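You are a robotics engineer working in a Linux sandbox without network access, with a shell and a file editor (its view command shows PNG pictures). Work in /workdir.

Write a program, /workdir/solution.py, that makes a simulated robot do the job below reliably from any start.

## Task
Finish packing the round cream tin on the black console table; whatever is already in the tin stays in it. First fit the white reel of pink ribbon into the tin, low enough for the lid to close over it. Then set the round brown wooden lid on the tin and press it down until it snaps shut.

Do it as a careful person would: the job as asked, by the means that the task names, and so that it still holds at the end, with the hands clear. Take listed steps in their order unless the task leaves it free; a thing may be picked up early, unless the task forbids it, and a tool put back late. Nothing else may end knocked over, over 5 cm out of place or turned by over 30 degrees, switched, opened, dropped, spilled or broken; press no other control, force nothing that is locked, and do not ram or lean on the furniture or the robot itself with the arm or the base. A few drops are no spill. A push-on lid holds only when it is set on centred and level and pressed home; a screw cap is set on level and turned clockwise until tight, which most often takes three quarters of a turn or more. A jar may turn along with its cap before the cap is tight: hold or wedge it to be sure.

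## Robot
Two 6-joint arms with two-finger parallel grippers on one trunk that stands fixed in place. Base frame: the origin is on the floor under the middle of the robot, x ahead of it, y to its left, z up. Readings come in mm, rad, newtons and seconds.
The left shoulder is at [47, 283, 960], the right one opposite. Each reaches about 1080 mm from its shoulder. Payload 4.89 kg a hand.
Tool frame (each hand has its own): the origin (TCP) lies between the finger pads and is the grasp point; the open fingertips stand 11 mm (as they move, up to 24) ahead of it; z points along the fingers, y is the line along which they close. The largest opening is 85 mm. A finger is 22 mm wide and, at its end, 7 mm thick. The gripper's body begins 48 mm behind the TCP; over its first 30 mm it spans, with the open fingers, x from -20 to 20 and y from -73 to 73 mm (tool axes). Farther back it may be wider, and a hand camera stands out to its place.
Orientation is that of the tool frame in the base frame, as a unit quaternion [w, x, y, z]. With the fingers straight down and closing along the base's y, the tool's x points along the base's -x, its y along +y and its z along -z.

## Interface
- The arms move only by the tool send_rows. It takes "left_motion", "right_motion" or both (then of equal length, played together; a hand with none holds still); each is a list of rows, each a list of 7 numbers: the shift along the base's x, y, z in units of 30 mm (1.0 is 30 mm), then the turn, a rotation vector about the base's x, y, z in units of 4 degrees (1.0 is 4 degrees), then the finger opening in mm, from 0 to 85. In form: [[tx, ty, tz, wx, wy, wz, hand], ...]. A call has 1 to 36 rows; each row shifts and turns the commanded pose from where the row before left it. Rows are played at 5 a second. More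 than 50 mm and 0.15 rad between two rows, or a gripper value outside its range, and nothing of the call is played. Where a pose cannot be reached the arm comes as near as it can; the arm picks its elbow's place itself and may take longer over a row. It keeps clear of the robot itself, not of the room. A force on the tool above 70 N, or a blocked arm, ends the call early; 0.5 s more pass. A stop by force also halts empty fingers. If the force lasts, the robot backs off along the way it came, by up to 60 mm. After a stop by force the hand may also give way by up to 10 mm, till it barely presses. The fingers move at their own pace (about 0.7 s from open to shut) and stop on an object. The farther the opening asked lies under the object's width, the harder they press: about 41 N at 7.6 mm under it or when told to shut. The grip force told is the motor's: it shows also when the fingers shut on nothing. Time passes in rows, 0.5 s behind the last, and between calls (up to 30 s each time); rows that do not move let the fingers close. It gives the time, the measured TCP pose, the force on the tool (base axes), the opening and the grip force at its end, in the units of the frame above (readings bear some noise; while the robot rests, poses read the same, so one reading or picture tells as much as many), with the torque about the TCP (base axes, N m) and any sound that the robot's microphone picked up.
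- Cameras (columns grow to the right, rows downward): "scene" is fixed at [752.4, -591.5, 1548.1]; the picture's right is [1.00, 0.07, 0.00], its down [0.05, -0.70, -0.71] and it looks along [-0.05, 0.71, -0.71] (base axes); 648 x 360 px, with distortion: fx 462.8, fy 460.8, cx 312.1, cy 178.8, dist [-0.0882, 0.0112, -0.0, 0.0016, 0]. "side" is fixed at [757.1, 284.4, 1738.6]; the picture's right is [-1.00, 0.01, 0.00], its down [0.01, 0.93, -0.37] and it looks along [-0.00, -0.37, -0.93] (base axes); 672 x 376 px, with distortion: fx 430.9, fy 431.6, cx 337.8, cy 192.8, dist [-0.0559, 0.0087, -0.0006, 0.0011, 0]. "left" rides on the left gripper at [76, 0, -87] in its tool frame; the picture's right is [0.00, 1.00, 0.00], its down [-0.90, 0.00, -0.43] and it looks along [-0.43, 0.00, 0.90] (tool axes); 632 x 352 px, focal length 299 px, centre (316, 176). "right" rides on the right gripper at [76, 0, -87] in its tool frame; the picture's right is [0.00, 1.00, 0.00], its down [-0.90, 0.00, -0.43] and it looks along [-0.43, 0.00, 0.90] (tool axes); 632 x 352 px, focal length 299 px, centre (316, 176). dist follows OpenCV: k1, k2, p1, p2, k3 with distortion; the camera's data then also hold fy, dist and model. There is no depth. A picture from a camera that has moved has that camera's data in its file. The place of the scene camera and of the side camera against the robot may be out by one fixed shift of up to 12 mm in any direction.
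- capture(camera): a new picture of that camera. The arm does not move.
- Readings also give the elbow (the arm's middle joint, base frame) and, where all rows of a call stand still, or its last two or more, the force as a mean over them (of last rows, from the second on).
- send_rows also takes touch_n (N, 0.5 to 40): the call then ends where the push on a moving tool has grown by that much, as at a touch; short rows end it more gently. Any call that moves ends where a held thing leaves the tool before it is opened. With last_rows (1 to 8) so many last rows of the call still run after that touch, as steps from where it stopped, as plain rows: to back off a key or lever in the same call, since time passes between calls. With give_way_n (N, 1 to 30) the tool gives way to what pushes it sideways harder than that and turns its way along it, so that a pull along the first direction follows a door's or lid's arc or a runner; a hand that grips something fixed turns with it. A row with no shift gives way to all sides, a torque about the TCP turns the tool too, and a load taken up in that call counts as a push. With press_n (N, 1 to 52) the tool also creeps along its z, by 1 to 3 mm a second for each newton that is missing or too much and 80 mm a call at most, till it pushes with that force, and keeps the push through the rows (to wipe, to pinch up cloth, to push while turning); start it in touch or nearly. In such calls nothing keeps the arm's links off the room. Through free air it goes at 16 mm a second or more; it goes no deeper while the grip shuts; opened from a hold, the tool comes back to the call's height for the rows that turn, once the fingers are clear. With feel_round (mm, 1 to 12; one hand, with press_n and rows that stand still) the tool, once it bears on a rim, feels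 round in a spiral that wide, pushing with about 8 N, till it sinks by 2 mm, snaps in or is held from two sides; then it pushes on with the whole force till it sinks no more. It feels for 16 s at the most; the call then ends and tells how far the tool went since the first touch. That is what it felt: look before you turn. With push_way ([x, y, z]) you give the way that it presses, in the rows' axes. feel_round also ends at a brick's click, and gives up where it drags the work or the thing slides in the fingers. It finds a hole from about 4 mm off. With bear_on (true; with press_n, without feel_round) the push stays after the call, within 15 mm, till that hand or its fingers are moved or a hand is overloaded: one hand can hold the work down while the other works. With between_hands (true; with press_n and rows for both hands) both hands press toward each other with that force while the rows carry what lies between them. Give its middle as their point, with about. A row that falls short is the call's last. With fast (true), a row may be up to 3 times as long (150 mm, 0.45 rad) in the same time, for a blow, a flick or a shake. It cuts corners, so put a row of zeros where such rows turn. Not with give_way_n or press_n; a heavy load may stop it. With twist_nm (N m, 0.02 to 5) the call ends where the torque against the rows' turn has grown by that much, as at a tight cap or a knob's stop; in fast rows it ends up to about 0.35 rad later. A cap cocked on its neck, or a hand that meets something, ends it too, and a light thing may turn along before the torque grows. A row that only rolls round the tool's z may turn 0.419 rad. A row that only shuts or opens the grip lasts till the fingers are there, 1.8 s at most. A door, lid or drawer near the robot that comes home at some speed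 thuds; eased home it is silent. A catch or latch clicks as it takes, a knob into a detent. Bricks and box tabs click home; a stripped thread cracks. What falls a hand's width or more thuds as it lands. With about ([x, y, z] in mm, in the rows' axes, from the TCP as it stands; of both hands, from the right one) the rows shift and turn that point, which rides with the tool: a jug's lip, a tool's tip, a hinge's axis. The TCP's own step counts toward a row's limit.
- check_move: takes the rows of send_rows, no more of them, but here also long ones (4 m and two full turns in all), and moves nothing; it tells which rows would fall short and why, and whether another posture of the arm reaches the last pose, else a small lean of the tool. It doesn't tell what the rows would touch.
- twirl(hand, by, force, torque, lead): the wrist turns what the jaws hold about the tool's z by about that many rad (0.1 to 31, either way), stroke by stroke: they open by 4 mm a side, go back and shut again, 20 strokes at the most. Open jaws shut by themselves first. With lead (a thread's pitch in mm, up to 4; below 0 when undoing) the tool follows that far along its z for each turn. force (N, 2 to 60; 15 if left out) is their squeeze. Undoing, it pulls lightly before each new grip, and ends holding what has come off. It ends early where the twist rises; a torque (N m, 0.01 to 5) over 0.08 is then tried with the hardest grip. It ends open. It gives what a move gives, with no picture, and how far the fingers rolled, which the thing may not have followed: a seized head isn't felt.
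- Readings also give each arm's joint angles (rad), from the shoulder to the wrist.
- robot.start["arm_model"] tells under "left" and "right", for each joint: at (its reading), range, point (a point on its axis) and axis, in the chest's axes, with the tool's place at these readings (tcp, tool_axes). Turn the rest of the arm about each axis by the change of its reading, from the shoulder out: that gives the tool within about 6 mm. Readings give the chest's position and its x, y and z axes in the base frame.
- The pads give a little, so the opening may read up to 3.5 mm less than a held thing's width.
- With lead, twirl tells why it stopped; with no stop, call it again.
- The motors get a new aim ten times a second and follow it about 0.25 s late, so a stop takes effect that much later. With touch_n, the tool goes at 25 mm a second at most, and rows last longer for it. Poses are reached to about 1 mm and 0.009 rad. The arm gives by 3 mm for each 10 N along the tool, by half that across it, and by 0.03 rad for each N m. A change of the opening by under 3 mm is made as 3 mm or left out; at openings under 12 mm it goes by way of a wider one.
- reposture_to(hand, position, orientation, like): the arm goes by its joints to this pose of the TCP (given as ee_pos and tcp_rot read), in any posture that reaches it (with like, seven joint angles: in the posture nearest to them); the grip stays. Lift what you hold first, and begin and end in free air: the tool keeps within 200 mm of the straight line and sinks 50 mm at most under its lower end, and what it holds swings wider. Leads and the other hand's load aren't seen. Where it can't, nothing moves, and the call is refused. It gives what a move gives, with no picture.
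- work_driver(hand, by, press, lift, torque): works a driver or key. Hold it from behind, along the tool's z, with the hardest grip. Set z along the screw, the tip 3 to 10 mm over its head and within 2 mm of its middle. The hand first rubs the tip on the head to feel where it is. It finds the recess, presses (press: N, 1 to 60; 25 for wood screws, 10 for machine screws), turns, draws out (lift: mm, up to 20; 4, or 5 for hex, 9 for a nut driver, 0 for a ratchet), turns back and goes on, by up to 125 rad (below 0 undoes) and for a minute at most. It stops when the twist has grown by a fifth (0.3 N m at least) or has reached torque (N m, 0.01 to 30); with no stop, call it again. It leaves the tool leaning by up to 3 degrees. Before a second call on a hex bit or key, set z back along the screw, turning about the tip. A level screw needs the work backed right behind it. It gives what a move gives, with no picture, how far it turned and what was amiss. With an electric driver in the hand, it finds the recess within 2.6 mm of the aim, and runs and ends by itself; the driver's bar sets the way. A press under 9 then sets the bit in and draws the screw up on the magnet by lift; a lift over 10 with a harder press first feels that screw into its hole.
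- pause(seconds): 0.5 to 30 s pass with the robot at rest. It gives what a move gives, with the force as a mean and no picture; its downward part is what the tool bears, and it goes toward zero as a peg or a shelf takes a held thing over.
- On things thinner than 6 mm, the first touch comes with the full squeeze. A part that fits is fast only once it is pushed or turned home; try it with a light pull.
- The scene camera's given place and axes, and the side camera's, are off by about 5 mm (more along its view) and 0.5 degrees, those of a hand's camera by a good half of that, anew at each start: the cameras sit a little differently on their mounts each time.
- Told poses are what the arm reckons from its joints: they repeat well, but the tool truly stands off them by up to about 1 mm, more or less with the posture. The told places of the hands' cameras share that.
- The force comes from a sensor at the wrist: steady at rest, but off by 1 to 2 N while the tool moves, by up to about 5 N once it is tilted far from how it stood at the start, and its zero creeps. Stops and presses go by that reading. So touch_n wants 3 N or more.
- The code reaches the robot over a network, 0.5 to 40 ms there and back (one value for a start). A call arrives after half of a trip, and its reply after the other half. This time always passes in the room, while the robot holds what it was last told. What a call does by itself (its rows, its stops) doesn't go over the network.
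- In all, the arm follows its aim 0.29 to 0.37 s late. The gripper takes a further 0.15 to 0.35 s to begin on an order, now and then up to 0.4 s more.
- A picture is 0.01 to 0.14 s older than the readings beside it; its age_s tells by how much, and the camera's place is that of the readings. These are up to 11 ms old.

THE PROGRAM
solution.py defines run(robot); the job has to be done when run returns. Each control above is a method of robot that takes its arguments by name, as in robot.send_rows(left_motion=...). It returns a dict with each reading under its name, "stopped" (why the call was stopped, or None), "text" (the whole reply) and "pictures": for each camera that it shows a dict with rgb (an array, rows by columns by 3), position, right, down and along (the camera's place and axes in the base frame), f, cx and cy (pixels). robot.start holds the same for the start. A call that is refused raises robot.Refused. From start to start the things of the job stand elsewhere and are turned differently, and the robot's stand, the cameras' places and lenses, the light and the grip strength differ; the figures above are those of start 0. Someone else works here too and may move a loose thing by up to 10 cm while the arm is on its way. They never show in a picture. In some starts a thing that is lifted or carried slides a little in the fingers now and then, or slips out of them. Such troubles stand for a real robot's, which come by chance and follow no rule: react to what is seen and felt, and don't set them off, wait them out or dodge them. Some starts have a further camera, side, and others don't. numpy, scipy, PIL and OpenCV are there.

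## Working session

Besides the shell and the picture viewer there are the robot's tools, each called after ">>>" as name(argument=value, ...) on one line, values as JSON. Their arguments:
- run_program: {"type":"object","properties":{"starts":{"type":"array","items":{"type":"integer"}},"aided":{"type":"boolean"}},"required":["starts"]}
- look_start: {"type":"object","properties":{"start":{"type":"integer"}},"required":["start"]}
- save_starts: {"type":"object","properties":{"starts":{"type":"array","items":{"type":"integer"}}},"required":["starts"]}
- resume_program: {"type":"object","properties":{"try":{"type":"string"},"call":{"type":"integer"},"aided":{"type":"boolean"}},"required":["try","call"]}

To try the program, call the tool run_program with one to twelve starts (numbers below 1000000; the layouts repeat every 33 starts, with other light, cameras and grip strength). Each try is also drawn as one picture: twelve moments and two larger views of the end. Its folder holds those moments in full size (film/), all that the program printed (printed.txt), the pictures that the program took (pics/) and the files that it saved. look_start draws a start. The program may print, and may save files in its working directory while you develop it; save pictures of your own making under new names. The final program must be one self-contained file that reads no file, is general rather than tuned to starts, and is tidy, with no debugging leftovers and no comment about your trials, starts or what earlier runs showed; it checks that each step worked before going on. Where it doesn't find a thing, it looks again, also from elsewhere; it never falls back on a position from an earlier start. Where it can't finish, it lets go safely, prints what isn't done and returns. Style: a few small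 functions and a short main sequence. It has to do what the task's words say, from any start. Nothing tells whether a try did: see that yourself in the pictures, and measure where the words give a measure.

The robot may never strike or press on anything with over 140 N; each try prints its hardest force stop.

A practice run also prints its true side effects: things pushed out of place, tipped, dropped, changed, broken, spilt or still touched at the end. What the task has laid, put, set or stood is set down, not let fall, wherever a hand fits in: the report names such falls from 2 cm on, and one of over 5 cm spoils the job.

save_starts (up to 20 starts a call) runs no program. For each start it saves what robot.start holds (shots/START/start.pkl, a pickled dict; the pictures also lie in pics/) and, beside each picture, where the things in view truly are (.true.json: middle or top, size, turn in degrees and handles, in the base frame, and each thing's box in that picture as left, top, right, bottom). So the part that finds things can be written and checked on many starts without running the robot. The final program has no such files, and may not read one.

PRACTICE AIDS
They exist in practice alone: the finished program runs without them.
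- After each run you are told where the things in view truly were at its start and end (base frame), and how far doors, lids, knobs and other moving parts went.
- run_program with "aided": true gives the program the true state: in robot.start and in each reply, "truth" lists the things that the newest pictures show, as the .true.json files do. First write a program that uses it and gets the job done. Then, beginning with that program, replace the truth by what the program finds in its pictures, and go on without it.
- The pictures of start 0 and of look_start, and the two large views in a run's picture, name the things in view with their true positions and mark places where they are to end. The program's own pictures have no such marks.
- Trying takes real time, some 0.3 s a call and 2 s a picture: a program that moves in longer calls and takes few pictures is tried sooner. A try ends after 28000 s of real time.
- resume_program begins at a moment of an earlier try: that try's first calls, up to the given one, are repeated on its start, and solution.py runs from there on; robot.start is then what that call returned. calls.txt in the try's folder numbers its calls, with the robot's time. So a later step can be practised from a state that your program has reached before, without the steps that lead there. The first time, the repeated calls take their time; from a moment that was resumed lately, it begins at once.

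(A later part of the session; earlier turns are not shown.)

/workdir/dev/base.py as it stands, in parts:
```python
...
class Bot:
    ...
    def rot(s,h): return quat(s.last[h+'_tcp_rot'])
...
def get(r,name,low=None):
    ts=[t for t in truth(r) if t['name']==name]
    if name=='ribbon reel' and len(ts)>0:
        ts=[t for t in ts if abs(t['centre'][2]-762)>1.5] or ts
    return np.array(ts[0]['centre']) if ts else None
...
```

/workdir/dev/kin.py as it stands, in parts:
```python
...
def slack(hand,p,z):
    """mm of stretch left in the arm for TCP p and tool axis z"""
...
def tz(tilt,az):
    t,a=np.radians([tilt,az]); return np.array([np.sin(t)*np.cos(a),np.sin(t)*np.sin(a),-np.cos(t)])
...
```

View /workdir/tmp/m.png

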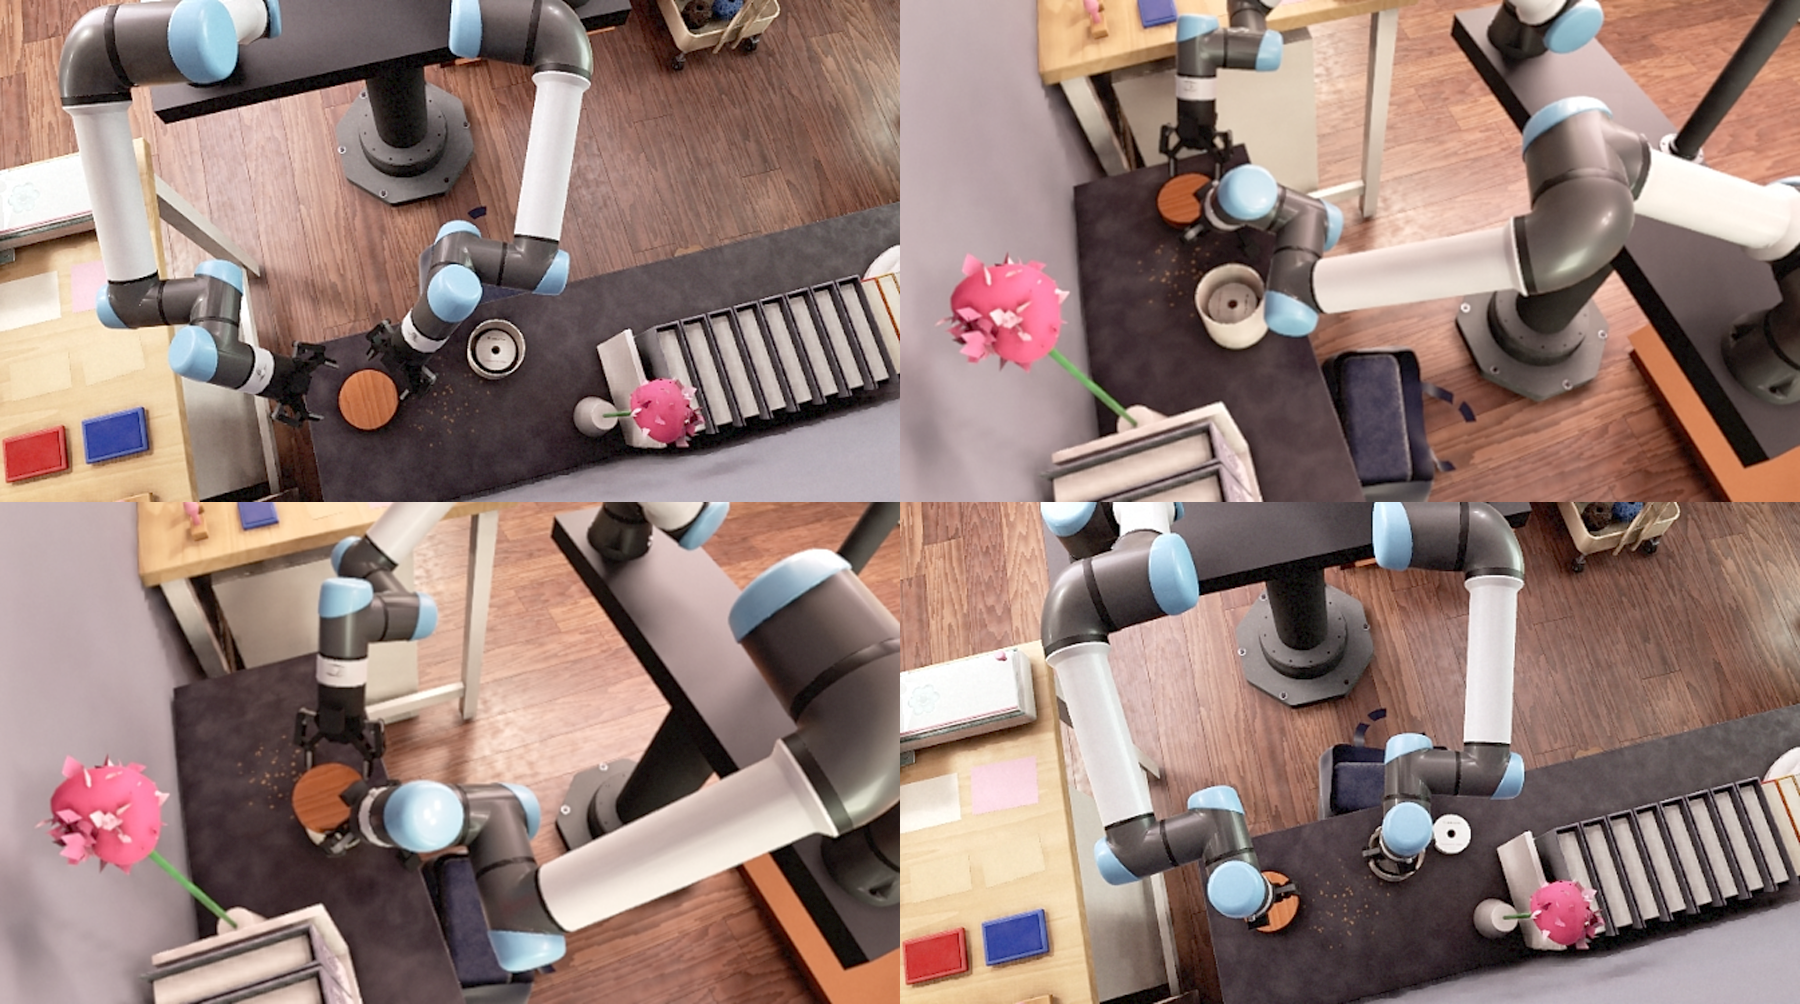

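View /workdir/tmp/m2.png

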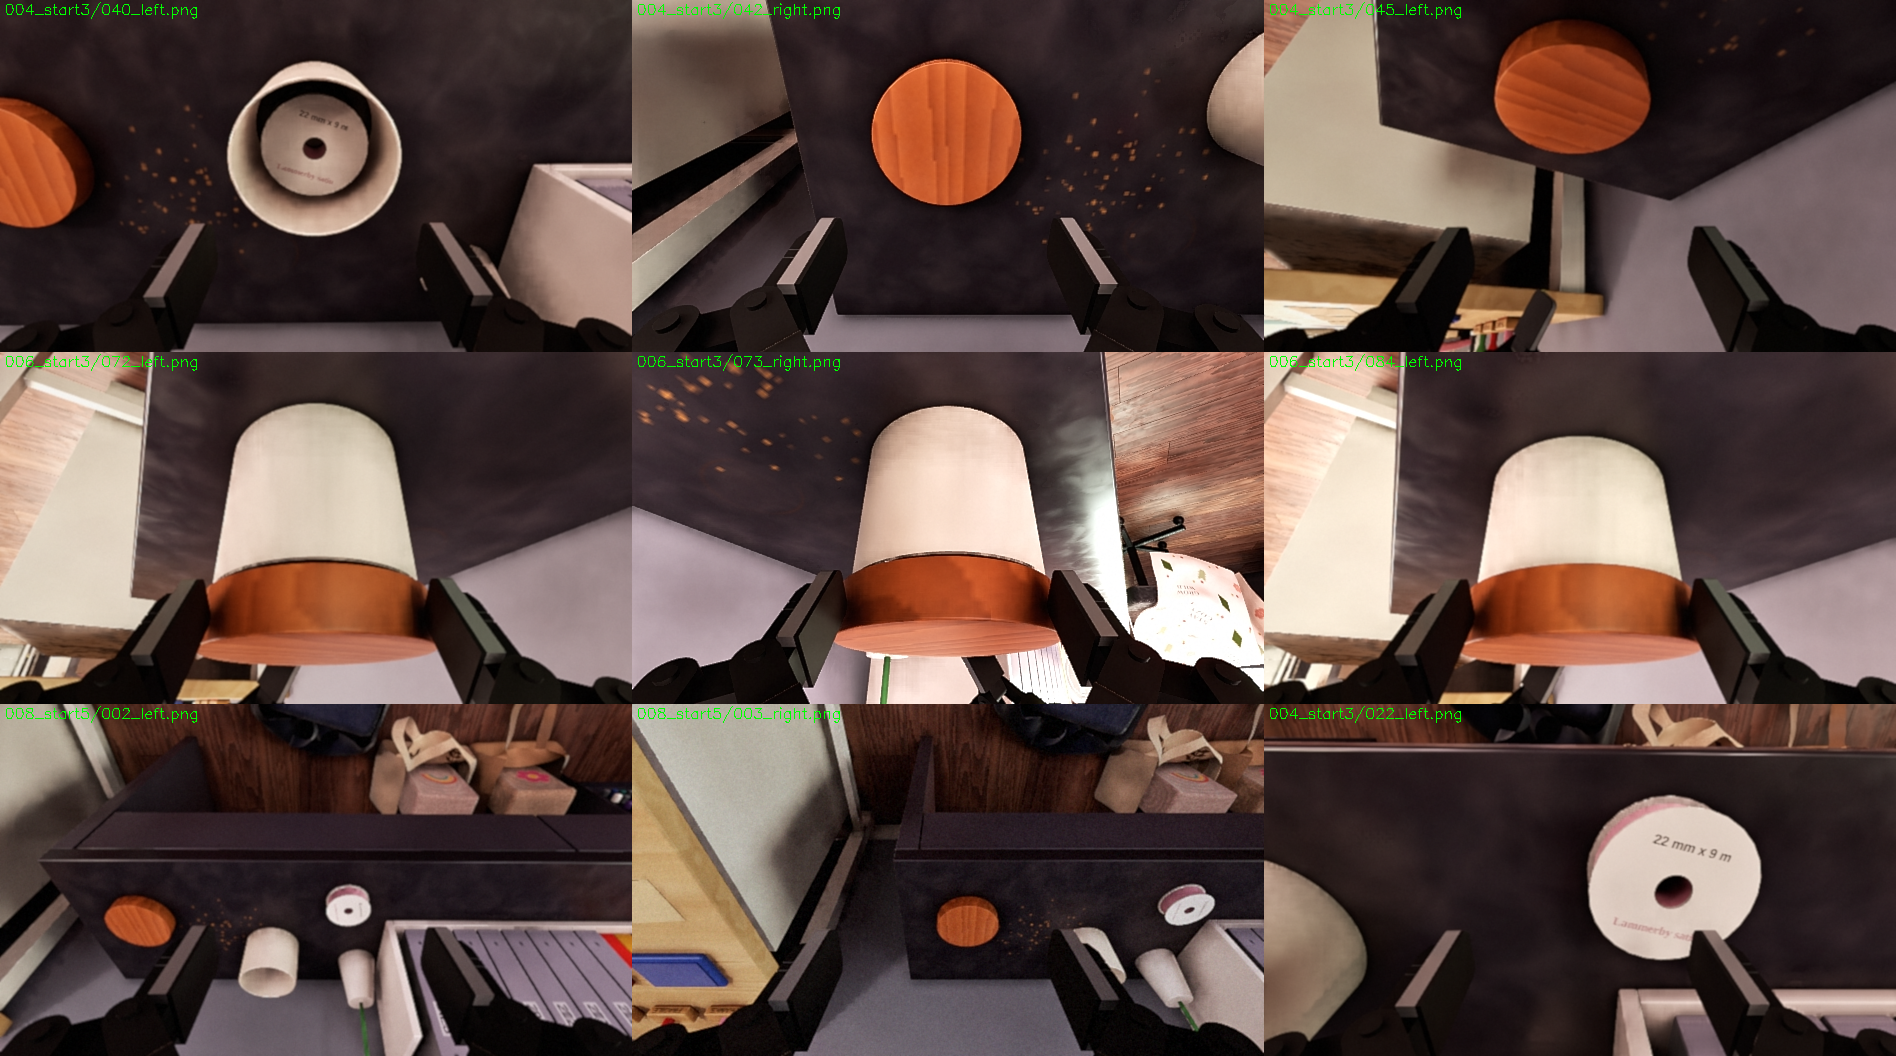

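```bash
cd /workdir && cat > dev/body.py <<'E'
import numpy as np,json
from scipy.spatial.transform import Rotation as Rot
BASE={'left':np.array([60,420,960.]),'right':np.array([60,-420,960.])}
DOWN=Rot.from_quat([0,1,0,0])
def ori(t,az): return Rot.from_euler('yz',[-t,az],degrees=True)*DOWN
def skeleton(hand,p,R,w=85):
    z=R.apply([0,0,1]);p=np.array(p,float)
    W=p-242*z; w0=W-BASE[hand]; s=1 if hand=='left' else -1
    az=np.arctan2(w0[1],w0[0])+s*np.arcsin(134/np.hypot(*w0[:2]))
    u=np.array([np.cos(az),np.sin(az),0]); n=np.array([-u[1],u[0],0])
    a=np.cross(z,n);a/=np.linalg.norm(a)
    V=W-100*a; out=n*s; Vo=V+127*out
    v=V-BASE[hand]; d=np.hypot(v@u,v[2]); sl=817-d
    d=min(d,816.9); al=np.arctan2(v[2],v@u)+np.arccos((425**2+d*d-392**2)/(2*425*d))
    E=BASE[hand]+425*(u*np.cos(al)+np.array([0,0,np.sin(al)]))
    S=[]
    def cap(A,B,r,name):
        for k in np.linspace(0,1,max(2,int(np.linalg.norm(B-A)/15))): S.append((A+(B-A)*k,r,name))
    h=w/2
    for sg in(-1,1):
        for P,r in(([0,sg*(h+3),2],12),([0,sg*(h+9),-18],14),([0,sg*(h+12),-40],16),([0,sg*55,-62],20),([0,sg*25,-70],24)): S.append((p+R.apply(P),r,'finger'))
    cap(p-110*z,W-15*z,43,'wrist3'); S.append((p+R.apply([76,0,-103]),30,'cam'));S.append((p+R.apply([-35,0,-108]),28,'box'))
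    cap(W,V-15*a,42,'wrist2');cap(V,Vo+15*out,42,'wrist1');cap(Vo,E,40,'fore')
    return S,sl
def cyl(P,c,r,z1):
    a=np.hypot(P[:,0]-c[0],P[:,1]-c[1])-r;b=P[:,2]-z1
    return np.where((a>0)&(b>0),np.hypot(a,b),np.maximum(a,b))
def box(P,lo,hi):
    q=np.maximum(np.array(lo)-P,P-np.array(hi))
    return np.linalg.norm(np.maximum(q,0),axis=1)+np.minimum(q.max(1),0)
def clear(hand,p,R,d,w=85,tin=None,lid=None):
    S,sl=skeleton(hand,p,R,w);P=np.array([s[0] for s in S]);r=np.array([s[1] for s in S]);dx,dy=d
    v=(1020+dx,210+dy)
    O={'vase':np.minimum(cyl(P,v,40,860),cyl(P,v,12,1200)),'flower':np.linalg.norm(P-[*v,1205],axis=1)-50,
       'rack':np.minimum(box(P,[884+dx,258+dy,700],[1200+dx,900,965]),box(P,[895+dx,275+dy,700],[1200+dx,900,1017])),
       'craft':box(P,[200,-2000,0],[1300,-555+dy,885]),'wall':1110+dx-P[:,0]}
    if tin is not None:O['tin']=cyl(P,tin,54,835)
    if lid is not None:O['lid']=cyl(P,lid,58,770)
    out={k:(float((o-r).min()),S[int((o-r).argmin())][2]) for k,o in O.items()}
    return sl,out
L=json.load(open('/workdir/tmp/layouts.json'))
E
cat > tmp/reach2.py <<'E'
import sys;sys.path.insert(0,'dev')
from body import *
T=40
def pair(c,zc,g,d,tin=None,sp=0):
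    sl=1e9;cl=(1e9,'')
    for h,s in(('left',-1),('right',1)):
        az=g+s*62; a=np.radians(az); u=np.array([np.cos(a),np.sin(a),0])
        p=np.array([*c,zc])-u*(54+sp)
        k,o=clear(h,p,ori(T,az),d,tin=tin); sl=min(sl,k)
        for n,(v,part) in o.items(): cl=min(cl,(v,n[:2]))
    return sl,cl
print('at tin')
for k in range(33):
    l=L[str(k)]
    print('%2d'%k,l['tin'],' '.join('%3d:%4d/%3d%s'%(g,s,*c) for g in(-10,-5,0,5,10,20) for s,c in[pair(l['tin'],832,g,l['d'])]))
print('at lid')
for k in range(33):
    l=L[str(k)]
    print('%2d'%k,l['lid'],' '.join('%3d:%4d/%3d%s'%(g,s,*c) for g in(10,20,25,30,35,40,50) for s,c in[pair(l['lid'],763,g,l['d'],l['tin'],8)]))
E
python3 tmp/reach2.py
```

```text
at tin
 0 [969.0, -11.0] -10:  45/109ra  -5:  58/124ra   0:  70/139cr   5:  65/136cr  10:  52/134cr  20:  21/136cr
 1 [961.0, 9.0] -10:  59/ 30ra  -5:  72/ 42ra   0:  78/ 53ra   5:  67/ 64ra  10:  54/ 74ra  20:  24/ 87wa
 2 [1054.0, 69.0] -10: -19/-43va  -5: -21/-30ra   0: -30/-25ra   5: -41/-17ra  10: -54/ -8ra  20: -82/ -7va
 3 [847.0, 47.0] -10: 181/ 59ra  -5: 181/ 74ra   0: 173/ 87ra   5: 162/ 90ra  10: 151/ 95ra  20: 123/108ra
 4 [1018.0, 166.0] -10: -21/-32ra  -5: -27/-29ra   0: -36/-23ra   5: -45/-15ra  10: -56/ -7va  20: -82/  0va
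 5 [1064.0, 126.0] -10: -44/  0ra  -5: -52/  8ra   0: -61/ 23ra   5: -71/ 38ra  10: -83/ 46va  20:-110/ 62va
 6 [956.0, -13.0] -10:  57/ 79ra  -5:  70/ 91ra   0:  82/103ra   5:  78/114ra  10:  65/124ra  20:  35/135cr
 7 [1015.0, -30.0] -10:  -4/ 19ra  -5:   8/ 31ra   0:  19/ 42ra   5:  25/ 54ra  10:  11/ 64ra  20: -19/ 81ra
 8 [970.0, 53.0] -10:  61/  0ra  -5:  64/ 12ra   0:  54/ 26ra   5:  43/ 41ra  10:  31/ 55ra  20:   3/ 81ra
 9 [965.0, 85.0] -10:  63/ -9ra  -5:  56/  0ra   0:  47/ 15ra   5:  36/ 30ra  10:  25/ 39va  20:  -2/ 55va
10 [1013.0, -75.0] -10: -16/ 12ra  -5:  -4/ 24ra   0:   6/ 35ra   5:  15/ 46ra  10:  22/ 57ra  20:  -9/ 79ra
11 [978.0, 71.0] -10:  56/  4ra  -5:  49/ 10ra   0:  40/ 21ra   5:  29/ 36va  10:  17/ 42va  20:  -9/ 56va
12 [965.0, 50.0] -10:  65/ 80ra  -5:  70/ 92ra   0:  60/106ra   5:  49/119ra  10:  37/129ra  20:   9/133wa
13 [923.0, 53.0] -10: 107/ 62ra  -5: 108/ 77ra   0:  99/ 93ra   5:  88/108ra  10:  76/124ra  20:  48/137ra
14 [971.0, 95.0] -10:  53/ 69ra  -5:  46/ 84ra   0:  37/ 99ra   5:  27/115ra  10:  15/131ra  20: -11/111cr
15 [1013.0, 38.0] -10:  15/-12ra  -5:  28/ -1ra   0:  19/ 13ra   5:   7/ 28ra  10:  -4/ 39va  20: -33/ 55va
16 [1070.0, -113.0] -10: -84/ 23ra  -5: -72/ 28ra   0: -61/ 37ra   5: -52/ 49ra  10: -45/ 46wa  20: -61/ 28wa
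17 [856.0, 68.0] -10: 171/ 96ra  -5: 164/112ra   0: 155/128ra   5: 145/144ra  10: 134/148cr  20: 107/148cr
18 [860.0, 65.0] -10: 168/ 64ra  -5: 161/ 79ra   0: 153/ 95ra   5: 143/110ra  10: 131/120ra  20: 104/130ra
19 [1007.0, 30.0] -10:  19/ -4ra  -5:  32/  7ra   0:  27/ 23ra   5:  16/ 37ra  10:   3/ 48va  20: -25/ 64va
20 [951.0, 109.0] -10:  65/  8ra  -5:  58/ 22ra   0:  50/ 36ra   5:  40/ 51ra  10:  29/ 66ra  20:   2/ 76ra
21 [1014.0, -2.0] -10:   4/ 26ra  -5:  17/ 37ra   0:  29/ 49ra   5:  18/ 60ra  10:   5/ 70ra  20: -24/ 84wa
22 [948.0, 50.0] -10:  82/ 49ra  -5:  86/ 63ra   0:  76/ 77ra   5:  65/ 93ra  10:  53/109ra  20:  25/129va
23 [982.0, 79.0] -10:  50/ 50ra  -5:  42/ 63ra   0:  33/ 75ra   5:  23/ 90ra  10:  11/101va  20: -16/105cr
24 [991.0, -64.0] -10:   7/ 35ra  -5:  20/ 47ra   0:  30/ 59ra   5:  40/ 70ra  10:  42/ 80ra  20:  10/ 99ra
25 [1020.0, -76.0] -10: -23/-35ra  -5: -11/-28ra   0:   0/-20ra   5:   8/ -9ra  10:  16/  1ra  20: -16/ 27ra
26 [880.0, -17.0] -10: 130/137ra  -5: 142/139cr   0: 153/133cr   5: 153/130cr  10: 140/129cr  20: 110/132cr
27 [936.0, 40.0] -10:  91/ 30ra  -5: 101/ 44ra   0:  91/ 60ra   5:  80/ 74ra  10:  68/ 89ra  20:  40/ 98ra
28 [1079.0, 177.0] -10: -81/-42ra  -5: -88/-36ra   0: -96/-30ra   5:-106/-24ra  10:-117/-15ra  20:-143/-12va
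29 [960.0, 104.0] -10:  59/ 20ra  -5:  52/ 30ra   0:  44/ 44ra   5:  34/ 58ra  10:  22/ 65va  20:  -4/ 80va
30 [977.0, -57.0] -10:  23/  1ra  -5:  35/ 12ra   0:  46/ 24ra   5:  56/ 35ra  10:  55/ 45ra  20:  23/ 63ra
31 [928.0, -83.0] -10:  60/ 41ra  -5:  72/ 53ra   0:  82/ 65ra   5:  91/ 76ra  10:  98/ 87ra  20:  76/109ra
32 [1020.0, 73.0] -10:  15/ -7ra  -5:   9/  0ra   0:   0/  9ra   5: -10/ 20ra  10: -22/ 30ra  20: -50/ 28wa
at lid
 0 [980, -170]  10:  15/-28ti  20:  23/-16ti  25:  17/ -8ti  30:  -2/  0ti  35: -22/ 10ti  40: -42/ 19ti  50: -83/ 37ti
 1 [880, -170]  10: 102/  5cr  20: 108/ 20cr  25: 108/ 27cr  30:  98/ 34cr  35:  78/ 41cr  40:  57/ 47cr  50:  17/ 57cr
 2 [880, -220]  10:  73/ 11cr  20:  78/ 25cr  25:  78/ 32cr  30:  76/ 39cr  35:  73/ 45cr  40:  57/ 51cr  50:  16/ 60cr
 3 [880, -220]  10:  73/ 11cr  20:  78/ 25cr  25:  78/ 32cr  30:  76/ 39cr  35:  73/ 45cr  40:  57/ 51cr  50:  16/ 60cr
 4 [880, -120]  10: 128/  0cr  20: 133/ 14cr  25: 115/ 22cr  30:  95/ 29cr  35:  75/ 36cr  40:  55/ 42cr  50:  14/ 53cr
 5 [980, -120]  10:  38/  0cr  20:  32/ 14cr  25:  14/ 21cr  30:  -4/ 28cr  35: -24/ 35cr  40: -45/ 42cr  50: -85/ 53cr
 6 [930, -170]  10:  59/-11ti  20:  66/  6ti  25:  67/ 16ti  30:  48/ 26ti  35:  28/ 34ti  40:   7/ 42ti  50: -33/ 57cr
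 7 [930, -220]  10:  32/ 10cr  20:  37/ 24cr  25:  38/ 31cr  30:  37/ 38cr  35:  27/ 44cr  40:   7/ 50cr  50: -33/ 60cr
 8 [930, -220]  10:  32/ 10cr  20:  37/ 24cr  25:  38/ 31cr  30:  37/ 38cr  35:  27/ 44cr  40:   7/ 50cr  50: -33/ 60cr
 9 [880, -170]  10: 102/  5cr  20: 108/ 20cr  25: 108/ 27cr  30:  98/ 34cr  35:  78/ 41cr  40:  57/ 47cr  50:  17/ 57cr
10 [930, -220]  10:  32/ 10cr  20:  37/ 24cr  25:  38/ 31cr  30:  37/ 38cr  35:  27/ 44cr  40:   7/ 50cr  50: -33/ 60cr
11 [880, -170]  10: 102/  5cr  20: 108/ 20cr  25: 108/ 27cr  30:  98/ 34cr  35:  78/ 41cr  40:  57/ 47cr  50:  17/ 57cr
12 [930, -120]  10:  83/  0cr  20:  83/ 14cr  25:  64/ 22cr  30:  45/ 29cr  35:  25/ 36cr  40:   5/ 42cr  50: -35/ 53cr
13 [930, -170]  10:  59/  4cr  20:  66/ 19cr  25:  67/ 26cr  30:  48/ 33cr  35:  28/ 40cr  40:   7/ 46cr  50: -33/ 57cr
14 [980, -120]  10:  38/  0cr  20:  32/ 14cr  25:  14/ 21cr  30:  -4/ 28cr  35: -24/ 35cr  40: -45/ 42cr  50: -85/ 53cr
15 [930, -220]  10:  32/ 10cr  20:  37/ 24cr  25:  38/ 31cr  30:  37/ 38cr  35:  27/ 44cr  40:   7/ 50cr  50: -33/ 60cr
16 [930, -170]  10:  59/  4cr  20:  66/ 19cr  25:  67/ 26cr  30:  48/ 33cr  35:  28/ 40cr  40:   7/ 46cr  50: -33/ 56ti
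17 [880, -120]  10: 128/  0ti  20: 133/  6ti  25: 115/ 12ti  30:  95/ 19ti  35:  75/ 27ti  40:  55/ 36ti  50:  14/ 53cr
18 [880, -170]  10: 102/  5cr  20: 108/ 20cr  25: 108/ 27cr  30:  98/ 34cr  35:  78/ 41cr  40:  57/ 47cr  50:  17/ 57cr
19 [930, -220]  10:  32/ 10cr  20:  37/ 24cr  25:  38/ 31cr  30:  37/ 38cr  35:  27/ 44cr  40:   7/ 50cr  50: -33/ 60cr
20 [930, -170]  10:  59/  4cr  20:  66/ 19cr  25:  67/ 26cr  30:  48/ 33cr  35:  28/ 40cr  40:   7/ 46cr  50: -33/ 57cr
21 [930, -170]  10:  59/  4cr  20:  66/ 19cr  25:  67/ 26cr  30:  48/ 33cr  35:  28/ 40cr  40:   7/ 46cr  50: -33/ 57cr
22 [930, -170]  10:  59/  4cr  20:  66/ 19cr  25:  67/ 26cr  30:  48/ 33cr  35:  28/ 40cr  40:   7/ 46cr  50: -33/ 57cr
23 [930, -120]  10:  83/  0cr  20:  83/ 14cr  25:  64/ 22cr  30:  45/ 29cr  35:  25/ 36cr  40:   5/ 42cr  50: -35/ 53cr
24 [930, -220]  10:  32/ 10cr  20:  37/ 24cr  25:  38/ 31cr  30:  37/ 38cr  35:  27/ 44cr  40:   7/ 50cr  50: -33/ 60cr
25 [880, -220]  10:  73/ 11cr  20:  78/ 25cr  25:  78/ 32cr  30:  76/ 39cr  35:  73/ 45cr  40:  57/ 51cr  50:  16/ 60cr
26 [930, -170]  10:  59/-30ti  20:  66/-28ti  25:  67/-26ti  30:  48/-21ti  35:  28/-14ti  40:   7/ -5ti  50: -33/ 12ti
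27 [930, -220]  10:  32/ 10cr  20:  37/ 24cr  25:  38/ 31cr  30:  37/ 38cr  35:  27/ 44cr  40:   7/ 50cr  50: -33/ 60cr
28 [930, -120]  10:  83/  0cr  20:  83/ 14cr  25:  64/ 22cr  30:  45/ 29cr  35:  25/ 36cr  40:   5/ 42cr  50: -35/ 53cr
29 [880, -120]  10: 128/  0cr  20: 133/ 14cr  25: 115/ 22cr  30:  95/ 29cr  35:  75/ 36cr  40:  55/ 42cr  50:  14/ 53cr
30 [880, -220]  10:  73/ 11cr  20:  78/ 25cr  25:  78/ 32cr  30:  76/ 39cr  35:  73/ 45cr  40:  57/ 51cr  50:  16/ 60cr
31 [880, -220]  10:  73/ -2ti  20:  78/ 15ti  25:  78/ 23ti  30:  76/ 31ti  35:  73/ 39ti  40:  57/ 46ti  50:  16/ 60ti
32 [880, -120]  10: 128/  0cr  20: 133/ 14cr  25: 115/ 22cr  30:  95/ 29cr  35:  75/ 36cr  40:  55/ 42cr  50:  14/ 53cr
```

```bash
cd /workdir && cat > tmp/reach3.py <<'E'
import sys;sys.path.insert(0,'dev')
from body import *
from kin import slack,tz
def best(h,p,need=25):
    for t in range(0,55,5):
        a=np.degrees(np.arctan2(p[1]-BASE[h][1],p[0]-60))
        s,az=max((slack(h,p,tz(t,az)),az) for az in range(-60,61,10)) if t else (slack(h,p,tz(0,0)),0)
        if s>=need: return t,az,s
    return 99,0,0
for k in range(33):
    l=L[str(k)];o='%2d %s %s'%(k,l['reel'],l['tin'])
    for h in('left','right'):
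        o+=' |'+h[0]
        for p,kw in(([*l['reel'],777],dict(tin=l['tin'])),([*l['tin'],850],{})):
            t,az,s=best(h,p)
            if t==99:o+='   ---          ';continue
            sl,c=clear(h,p,ori(t,az),l['d'],**kw);c=min((v,n[:2]+part[:6]) for n,(v,part) in c.items())
            o+=' %2d@%3d %4d%-8s'%(t,az,*c)
    print(o)
E
python3 tmp/reach3.py
```

```text
 0 [879.0, 186.0] [969.0, -11.0] |l  0@  0   94tifinger 30@-30  154rawrist1 |r 35@ 40   81tifinger 30@ 30  205wafinger
 1 [806.0, 51.0] [961.0, 9.0] |l  0@  0   60tibox    25@-30   82rawrist1 |r  0@  0   60tibox    30@ 30  113wafinger
 2 [866.0, 115.0] [1054.0, 69.0] |l  0@  0   55rawrist1   ---           |r 20@ 30   98rafinger   ---          
 3 [811.0, 231.0] [847.0, 47.0] |l  0@  0   18rabox     0@  0  100rawrist1 |r 25@ 40   52tifinger 10@ 30  164rafinger
 4 [795.0, 405.0] [1018.0, 166.0] |l  0@  0   26rabox    25@-20   14rawrist1 |r   ---             ---          
 5 [932.0, 277.0] [1064.0, 126.0] |l  0@  0   38rafinger 50@-20   84vafinger |r   ---             ---          
 6 [835.0, 328.0] [956.0, -13.0] |l  0@  0   36rabox    30@-30  125rawrist1 |r   ---           25@ 30  168wafinger
 7 [833.0, 88.0] [1015.0, -30.0] |l  0@  0  115tibox      ---           |r 10@ 30  102tifinger 40@ 20  116wafinger
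 8 [873.0, 257.0] [970.0, 53.0] |l  0@  0   -1rabox    25@-20   84vafinger |r   ---           40@ 30  116vafinger
 9 [802.0, 345.0] [965.0, 85.0] |l  0@  0   19rabox    20@-20   51rawrist1 |r   ---           45@ 30  103vafinger
10 [860.0, -37.0] [1013.0, -75.0] |l 10@-30   75tibox      ---           |r  0@  0   57tibox    35@ 20  118wafinger
11 [782.0, 359.0] [978.0, 71.0] |l  0@  0   39rabox    25@-20   52rawrist1 |r   ---           45@ 30   96wafinger
12 [908.0, 180.0] [965.0, 50.0] |l  0@  0   20tifinger 25@-20  134rawrist1 |r 45@ 40    7tifinger 35@ 30  159wafinger
13 [874.0, 230.0] [923.0, 53.0] |l  0@  0   44rafinger 15@-20  128rawrist1 |r 50@ 40   41tifinger 25@ 30  185vafinger
14 [910.0, 290.0] [971.0, 95.0] |l  0@  0   50rabox    20@-20  149rawrist1 |r   ---           50@ 30  192vafinger
15 [825.0, 140.0] [1013.0, 38.0] |l  0@  0  105rafinger 40@-20   67rawrist1 |r 15@ 40   98tifinger   ---          
16 [832.0, 12.0] [1070.0, -113.0] |l  0@  0  163tibox      ---           |r  0@  0  163tibox      ---          
17 [827.0, 384.0] [856.0, 68.0] |l  0@  0   -6rabox     0@  0  148rawrist1 |r   ---           10@ 30  212wabox   
18 [788.0, 312.0] [860.0, 65.0] |l  0@  0   33rabox     0@  0  112rawrist1 |r 40@ 50   53rafinger 15@ 30  187vafinger
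19 [859.0, 139.0] [1007.0, 30.0] |l  0@  0   78rafinger 40@-20   73rawrist1 |r 20@ 40   65tifinger 50@ 30  111vafinger
20 [873.0, 367.0] [951.0, 109.0] |l  0@  0   -2rabox    15@-20   92rawrist1 |r   ---           45@ 30  127vafinger
21 [838.0, 242.0] [1014.0, -2.0] |l  0@  0   61rabox    45@-30   83rawrist1 |r 35@ 40  107rafinger 45@ 30  110wafinger
22 [875.0, 266.0] [948.0, 50.0] |l  0@  0   20rabox    20@-20  117rawrist1 |r   ---           30@ 30  170vafinger
23 [841.0, 333.0] [982.0, 79.0] |l  0@  0   35rabox    25@-20  110rawrist1 |r   ---           50@ 30  141wafinger
24 [858.0, 103.0] [991.0, -64.0] |l  0@  0   99tifinger 50@-30  100rawrist1 |r 15@ 30   89tifinger 30@ 20  140wafinger
25 [806.0, 220.0] [1020.0, -76.0] |l  0@  0   29rabox      ---           |r 25@ 40   72rabox    35@ 20   61wafinger
26 [856.0, 232.0] [880.0, -17.0] |l  0@  0   59rabox    10@-30  178rawrist1 |r 40@ 40   63tiwrist1 10@ 30  238wabox   
27 [839.0, 208.0] [936.0, 40.0] |l  0@  0   50rabox    15@-20   98rawrist1 |r 30@ 40   62tifinger 25@ 30  151vafinger
28 [827.0, 240.0] [1079.0, 177.0] |l  0@  0  104rafinger 50@-20   19vafinger |r 35@ 40  146rafinger   ---          
29 [808.0, 263.0] [960.0, 104.0] |l  0@  0   65rafinger 15@-20   76rawrist1 |r 35@ 40   97tifinger 45@ 30  114wafinger
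30 [809.0, 165.0] [977.0, -57.0] |l  0@  0   64rafinger 40@-30   63rawrist1 |r 15@ 40   85rabox    25@ 20  104wafinger
31 [790.0, 68.0] [928.0, -83.0] |l  0@  0   94tifinger 30@-30  111rawrist1 |r  0@  0   94tifinger 10@ 20  139wabox   
32 [814.0, 188.0] [1020.0, 73.0] |l  0@  0  114rafinger 35@-20   56rawrist1 |r 20@ 40  122tifinger   ---          
```

```bash
cd /workdir && python3 - <<'E'
import pickle,numpy as np,cv2
out=[]
for s,h in [(0,'left'),(1,'right'),(2,'left'),(5,'right'),(7,'left'),(9,'right'),(12,'left'),(15,'right'),(18,'left'),(22,'right'),(27,'left'),(33,'right')]:
    d=pickle.load(open(f'shots/{s}/start.pkl','rb'));c=d['pictures'][h]
    im=np.hstack([c['rgb'][205:345,120:240],c['rgb'][205:345,392:512]])
    im=cv2.resize(im,None,fx=2,fy=2,interpolation=cv2.INTER_CUBIC)
    out.append((255*(im/255.)**0.6).astype(np.uint8))
cv2.imwrite('tmp/m.png',np.vstack([np.hstack(out[i:i+4]) for i in (0,4,8)])[...,::-1])
print({k:v for k,v in c.items() if k!='rgb'})
E
cat runs/008_start5/pics/002_left.json; cat runs/008_start5/calls.txt | head
```

```text
{'position': array([ 539.5, -305.6, 1175.8]), 'right': array([1.8e-03, 1.0e+00, 2.0e-04]), 'down': array([ 0.9026, -0.0017,  0.4304]), 'along': array([ 4.304e-01, -6.000e-04, -9.026e-01]), 'f': 299.2, 'cx': 316.0, 'cy': 176.0, 'age_s': 0.047}
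{"position": [544.2, 220.8, 1144.8], "right": [-0.0026, 1.0, -0.0019], "down": [0.7634, 0.0032, 0.6459], "along": [0.6459, 0.0002, -0.7634], "f": 299.2, "cx": 316.0, "cy": 176.0, "age_s": 0.068}1 1.5 s send_rows
2 1.5 s capture
3 1.6 s capture
4 4.6 s send_rows
5 4.6 s capture
6 6.1 s send_rows
7 6.1 s capture
8 6.1 s capture
9 8.4 s send_rows
10 9.9 s send_rows
```

View /workdir/tmp/m.png

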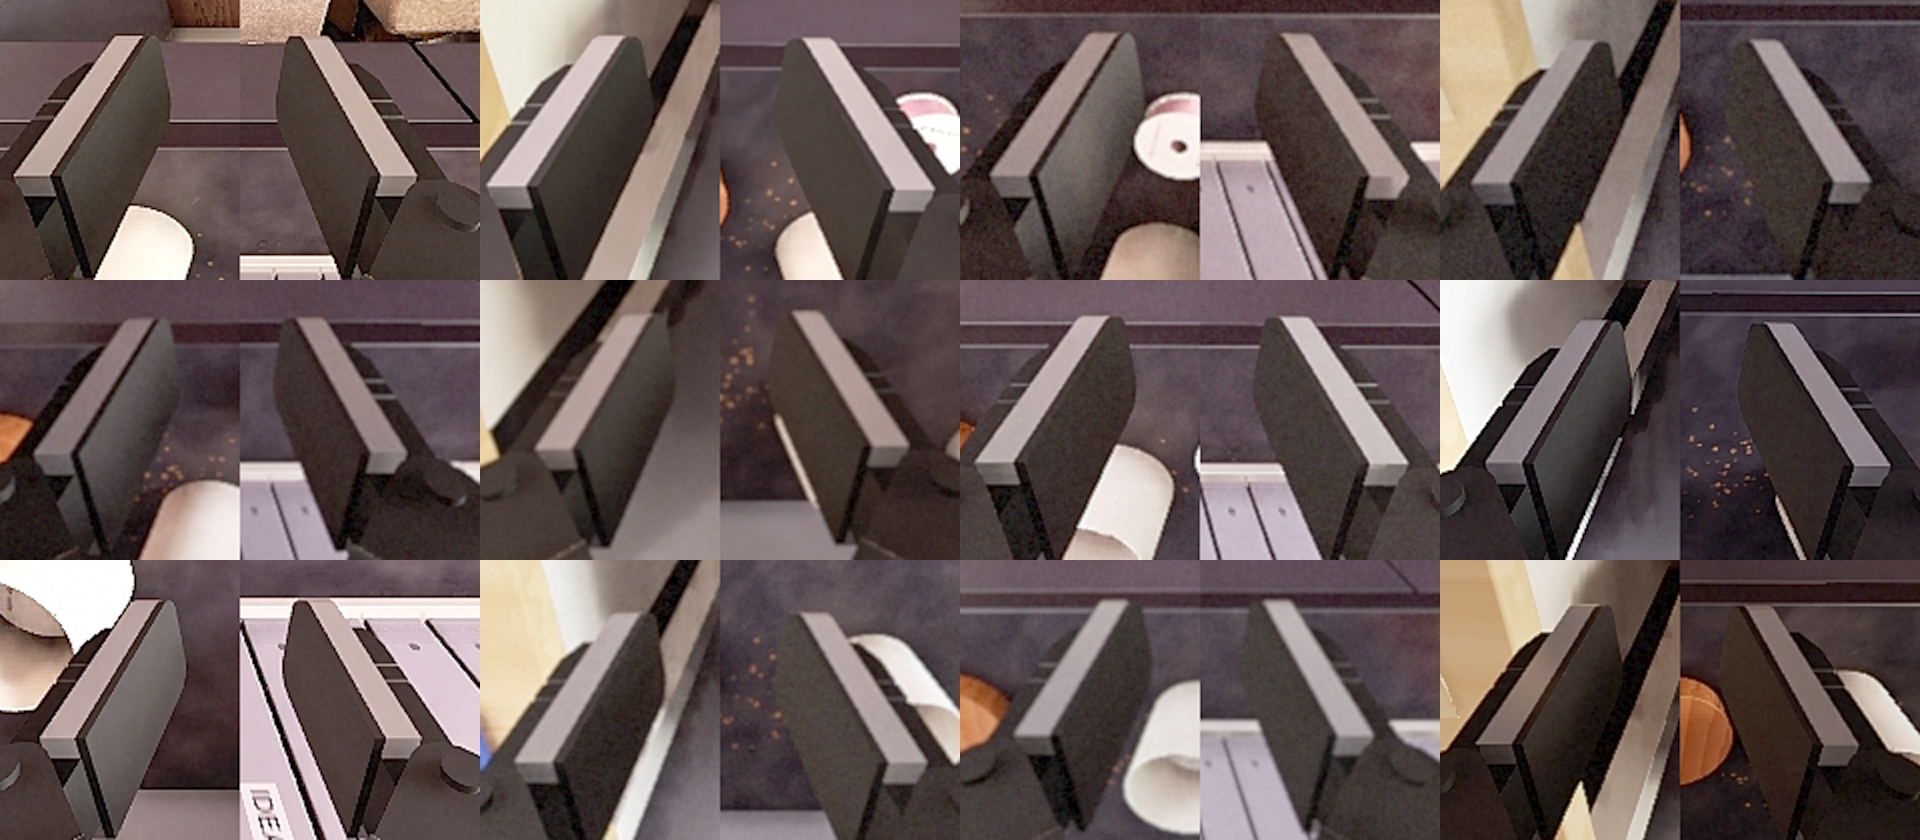

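```bash
cd /workdir && cat > dev/vis.py <<'E'
import numpy as np, cv2
from scipy.ndimage import map_coordinates
from scipy.spatial.transform import Rotation as Rot

def project(cam, points):
    d = points - cam['position']
    depth = np.maximum(d @ cam['along'], 1.0)
    x, y = d @ cam['right'] / depth, d @ cam['down'] / depth
    if 'dist' in cam:
        k1, k2, p1, p2, k3 = cam['dist']
        r = np.minimum(x * x + y * y, 1.5)
        g = 1 + k1 * r + k2 * r * r + k3 * r ** 3
        x, y = x * g + 2 * p1 * x * y + p2 * (r + 2 * x * x), y * g + p1 * (r + 2 * y * y) + 2 * p2 * x * y
    return np.stack([cam['f'] * x + cam['cx'], cam.get('fy', cam['f']) * y + cam['cy']], -1)

def sample(image, px):
    return map_coordinates(image, [px[..., 1] - OFF, px[..., 0] - OFF], order=1, cval=np.nan)
OFF=0.5
def grid(centre, reach, step):
    ticks = np.arange(-reach, reach + step / 2, step)
    return centre + np.stack(np.meshgrid(*[ticks] * len(centre)), -1).reshape(-1, len(centre))

def camera_offset(cam, tcp, rot, yi=43.9, yo=49., xb=8., zb=-26.5):
    grey = cv2.GaussianBlur(np.log(cam['rgb'].mean(2) + 15), (0, 0), 1.0)
    edges = [([11, yi, z], [0, -1, 0]) for z in range(-24, 6, 3)] + [([11, yo, z], [0, 1, 0]) for z in range(-24, -3, 3)]
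    edges += [([xb, y, zb], [-1, 0, 0]) for y in np.linspace(yi+1, yo-1, 5)]
    at, out = (rot.apply(np.vstack([v, v * [1, -1, 1]])) for v in np.array(edges, float).transpose(1, 0, 2))
    best = np.zeros(3)
    for reach, step, gap in ((10, 1, 1.2), (1.2, 0.2, 0.6)):
        tries = grid(best, reach, step)
        pts = tcp + at - rot.apply(tries)[:, None]
        c = sample(grey, project(cam, pts - gap * out)) - sample(grey, project(cam, pts + gap * out))
        score = np.nan_to_num(np.tanh(c / 0.3)).mean(1)
        best = tries[score.argmax()]
    return best, score.max()
E
cat > tmp/cal.py <<'E'
import sys,pickle,time;sys.path.insert(0,'dev')
from vis import *
D=[]
for s in range(40):
    d=pickle.load(open(f'shots/{s}/start.pkl','rb'))
    for h in('left','right'):
        q=d[h+'_tcp_rot'];t=time.time()
        b,sc=camera_offset(d['pictures'][h],np.array(d[h+'_ee_pos']),Rot.from_quat([*q[1:],q[0]]))
        D.append([*b,sc]);print(s,h,b.round(1),round(sc,2),d[h+'_grip_width'],round(time.time()-t,2))
D=np.array(D);print(D.mean(0),D.std(0))
E
python3 tmp/cal.py
```

```text
0 left [-0.4  3.  -0.2] 1.0 85.2 0.23
0 right [ 3.  -2.4 -1.4] 0.99 85.2 0.13
1 left [-0.   0.8  5. ] 1.0 85.3 0.14
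1 right [-2.4  1.4  4.2] 1.0 85.3 0.11
2 left [-1.4  0.6  1.4] 1.0 85.1 0.09
2 right [ 1.6 -0.8  0.2] 0.98 85.1 0.09
3 left [-1.4 -0.   4.8] 0.99 85.0 0.09
3 right [-0.2  0.4 -6.6] 0.99 85.0 0.09
4 left [ 3.4  1.2 -5.4] 0.99 85.2 0.18
4 right [-1.8  2.  -4. ] 1.0 85.2 0.18
5 left [ 0.8 -1.8 -1.6] 0.98 85.1 0.17
5 right [ 1.2  1.  -0. ] 0.98 85.1 0.17
6 left [-1.2  1.  -4.6] 0.98 85.3 0.1
6 right [-3.   2.   1.6] 1.0 85.3 0.1
7 left [ 3.   2.4 -2.4] 0.99 85.2 0.11
7 right [ 1.  -0.4 -8.8] 0.96 85.2 0.09
8 left [-0.8 -0.4  8.8] 0.98 85.1 0.1
8 right [-1.   0.4 -0. ] 1.0 85.1 0.11
9 left [3.4 1.4 6.6] 1.0 85.3 0.1
9 right [ 1.6 -0.8 -3.4] 0.98 85.3 0.12
10 left [ 5.4  1.  -4.4] 0.99 85.1 0.14
10 right [ 3.6  1.8 -1. ] 0.99 85.1 0.13
11 left [ 2.6  1.4 -2.4] 0.99 85.2 0.1
11 right [-2.2 -1.8  5.8] 1.0 85.2 0.1
12 left [-1.6  1.8  3.2] 1.0 85.1 0.11
12 right [-4.  -1.4 -3.4] 0.99 85.1 0.1
13 left [-0.6 -0.   1.8] 1.0 85.2 0.13
13 right [-0.8 -0.4 -1. ] 0.99 85.2 0.14
14 left [-3.8  3.   5.8] 0.99 85.3 0.18
14 right [-1.2 -3.4  5.2] 1.0 85.3 0.1
15 left [-1.8 -2.2  1. ] 0.98 85.2 0.11
15 right [-0.4 -0.8 -2.2] 0.98 85.2 0.1
16 left [-0.8  0.4 -0. ] 0.99 85.2 0.11
16 right [-1.2  2.   3.2] 0.99 85.2 0.1
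17 left [-1.   2.6 -7.2] 0.97 85.1 0.13
17 right [ 1.4  0.6 -3.2] 0.98 85.1 0.13
18 left [ 2.6  1.4 -1.4] 1.0 85.3 0.11
18 right [ 1.  -1.2 -0.6] 0.99 85.3 0.11
19 left [ 0.4  1.4 -0.2] 0.99 85.3 0.1
19 right [-0.4 -0.6 -4.2] 0.98 85.3 0.11
20 left [ 3.8 -3.  -5. ] 0.99 85.1 0.16
20 right [-0.   2.  -1.8] 0.99 85.1 0.17
21 left [-0.   0.2  0.6] 0.99 85.1 0.14
21 right [ 0.6 -2.   1.4] 1.0 85.1 0.14
22 left [ 2.8 -0.  -1.4] 0.99 85.2 0.12
22 right [2.  0.4 2. ] 0.99 85.2 0.12
23 left [ 0.6 -1.6  2.2] 1.0 85.2 0.14
23 right [-2.6 -1.4  1. ] 0.99 85.2 0.14
24 left [1.  0.8 5.4] 0.99 85.1 0.12
24 right [ 2.4 -1.2  2.6] 0.99 85.1 0.11
25 left [1.4 2.4 0.2] 0.99 85.3 0.11
25 right [-1.4  4.   1.2] 0.99 85.3 0.1
26 left [ 0.6 -0.8  0.4] 0.99 85.2 0.13
26 right [-0.   0.2  5.2] 1.0 85.2 0.12
27 left [ 3.6  0.2 -7. ] 0.98 85.2 0.12
27 right [-4.  -1.6  1.4] 0.99 85.2 0.13
28 left [-0.8  0.6 -1. ] 1.0 85.0 0.12
28 right [0.4 0.2 4.2] 1.0 85.0 0.13
29 left [ 0.8 -0.6  4.6] 1.0 85.3 0.12
29 right [ 0.4 -1.2  5. ] 0.99 85.3 0.12
30 left [-3.2 -1.4  1. ] 1.0 85.1 0.18
30 right [-2.4 -2.8  0.4] 0.99 85.1 0.19
31 left [-2.8  0.2  0.6] 0.99 85.1 0.19
31 right [-1.2 -0.6  0.8] 0.99 85.1 0.2
32 left [-1.2 -0.8  1.6] 0.98 85.3 0.17
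32 right [-0.2  0.2  0.8] 1.0 85.3 0.16
33 left [ 0.6 -0.8 -2.6] 0.99 85.3 0.12
33 right [ 3.6  1.8 -1.6] 0.98 85.3 0.15
34 left [0.2 1.8 1.6] 1.0 85.2 0.12
34 right [ 2.2 -1.8 -2. ] 0.99 85.2 0.12
35 left [ 0.8 -1.4  1.2] 1.0 85.1 0.12
35 right [ 1.6 -1.6 -9.6] 0.99 85.1 0.15
36 left [-1.2 -2.2 -6.2] 0.97 85.3 0.18
36 right [-1.8 -3.4  0.2] 0.98 85.3 0.16
37 left [-1.6  1.2  5.8] 1.0 85.3 0.2
37 right [0.8 0.2 3. ] 1.0 85.3 0.2
38 left [ 1.2  4.8 -2.2] 0.99 85.1 0.17
38 right [ 2.6  3.4 -2. ] 0.99 85.1 0.17
39 left [ 0.4  3.8 -8.4] 0.98 85.3 0.17
39 right [-5.6  0.4  6.8] 1.0 85.3 0.15
[ 0.0875    0.19     -0.0075    0.990324] [2.09376306 1.73519451 3.85583243 0.00748364]
```

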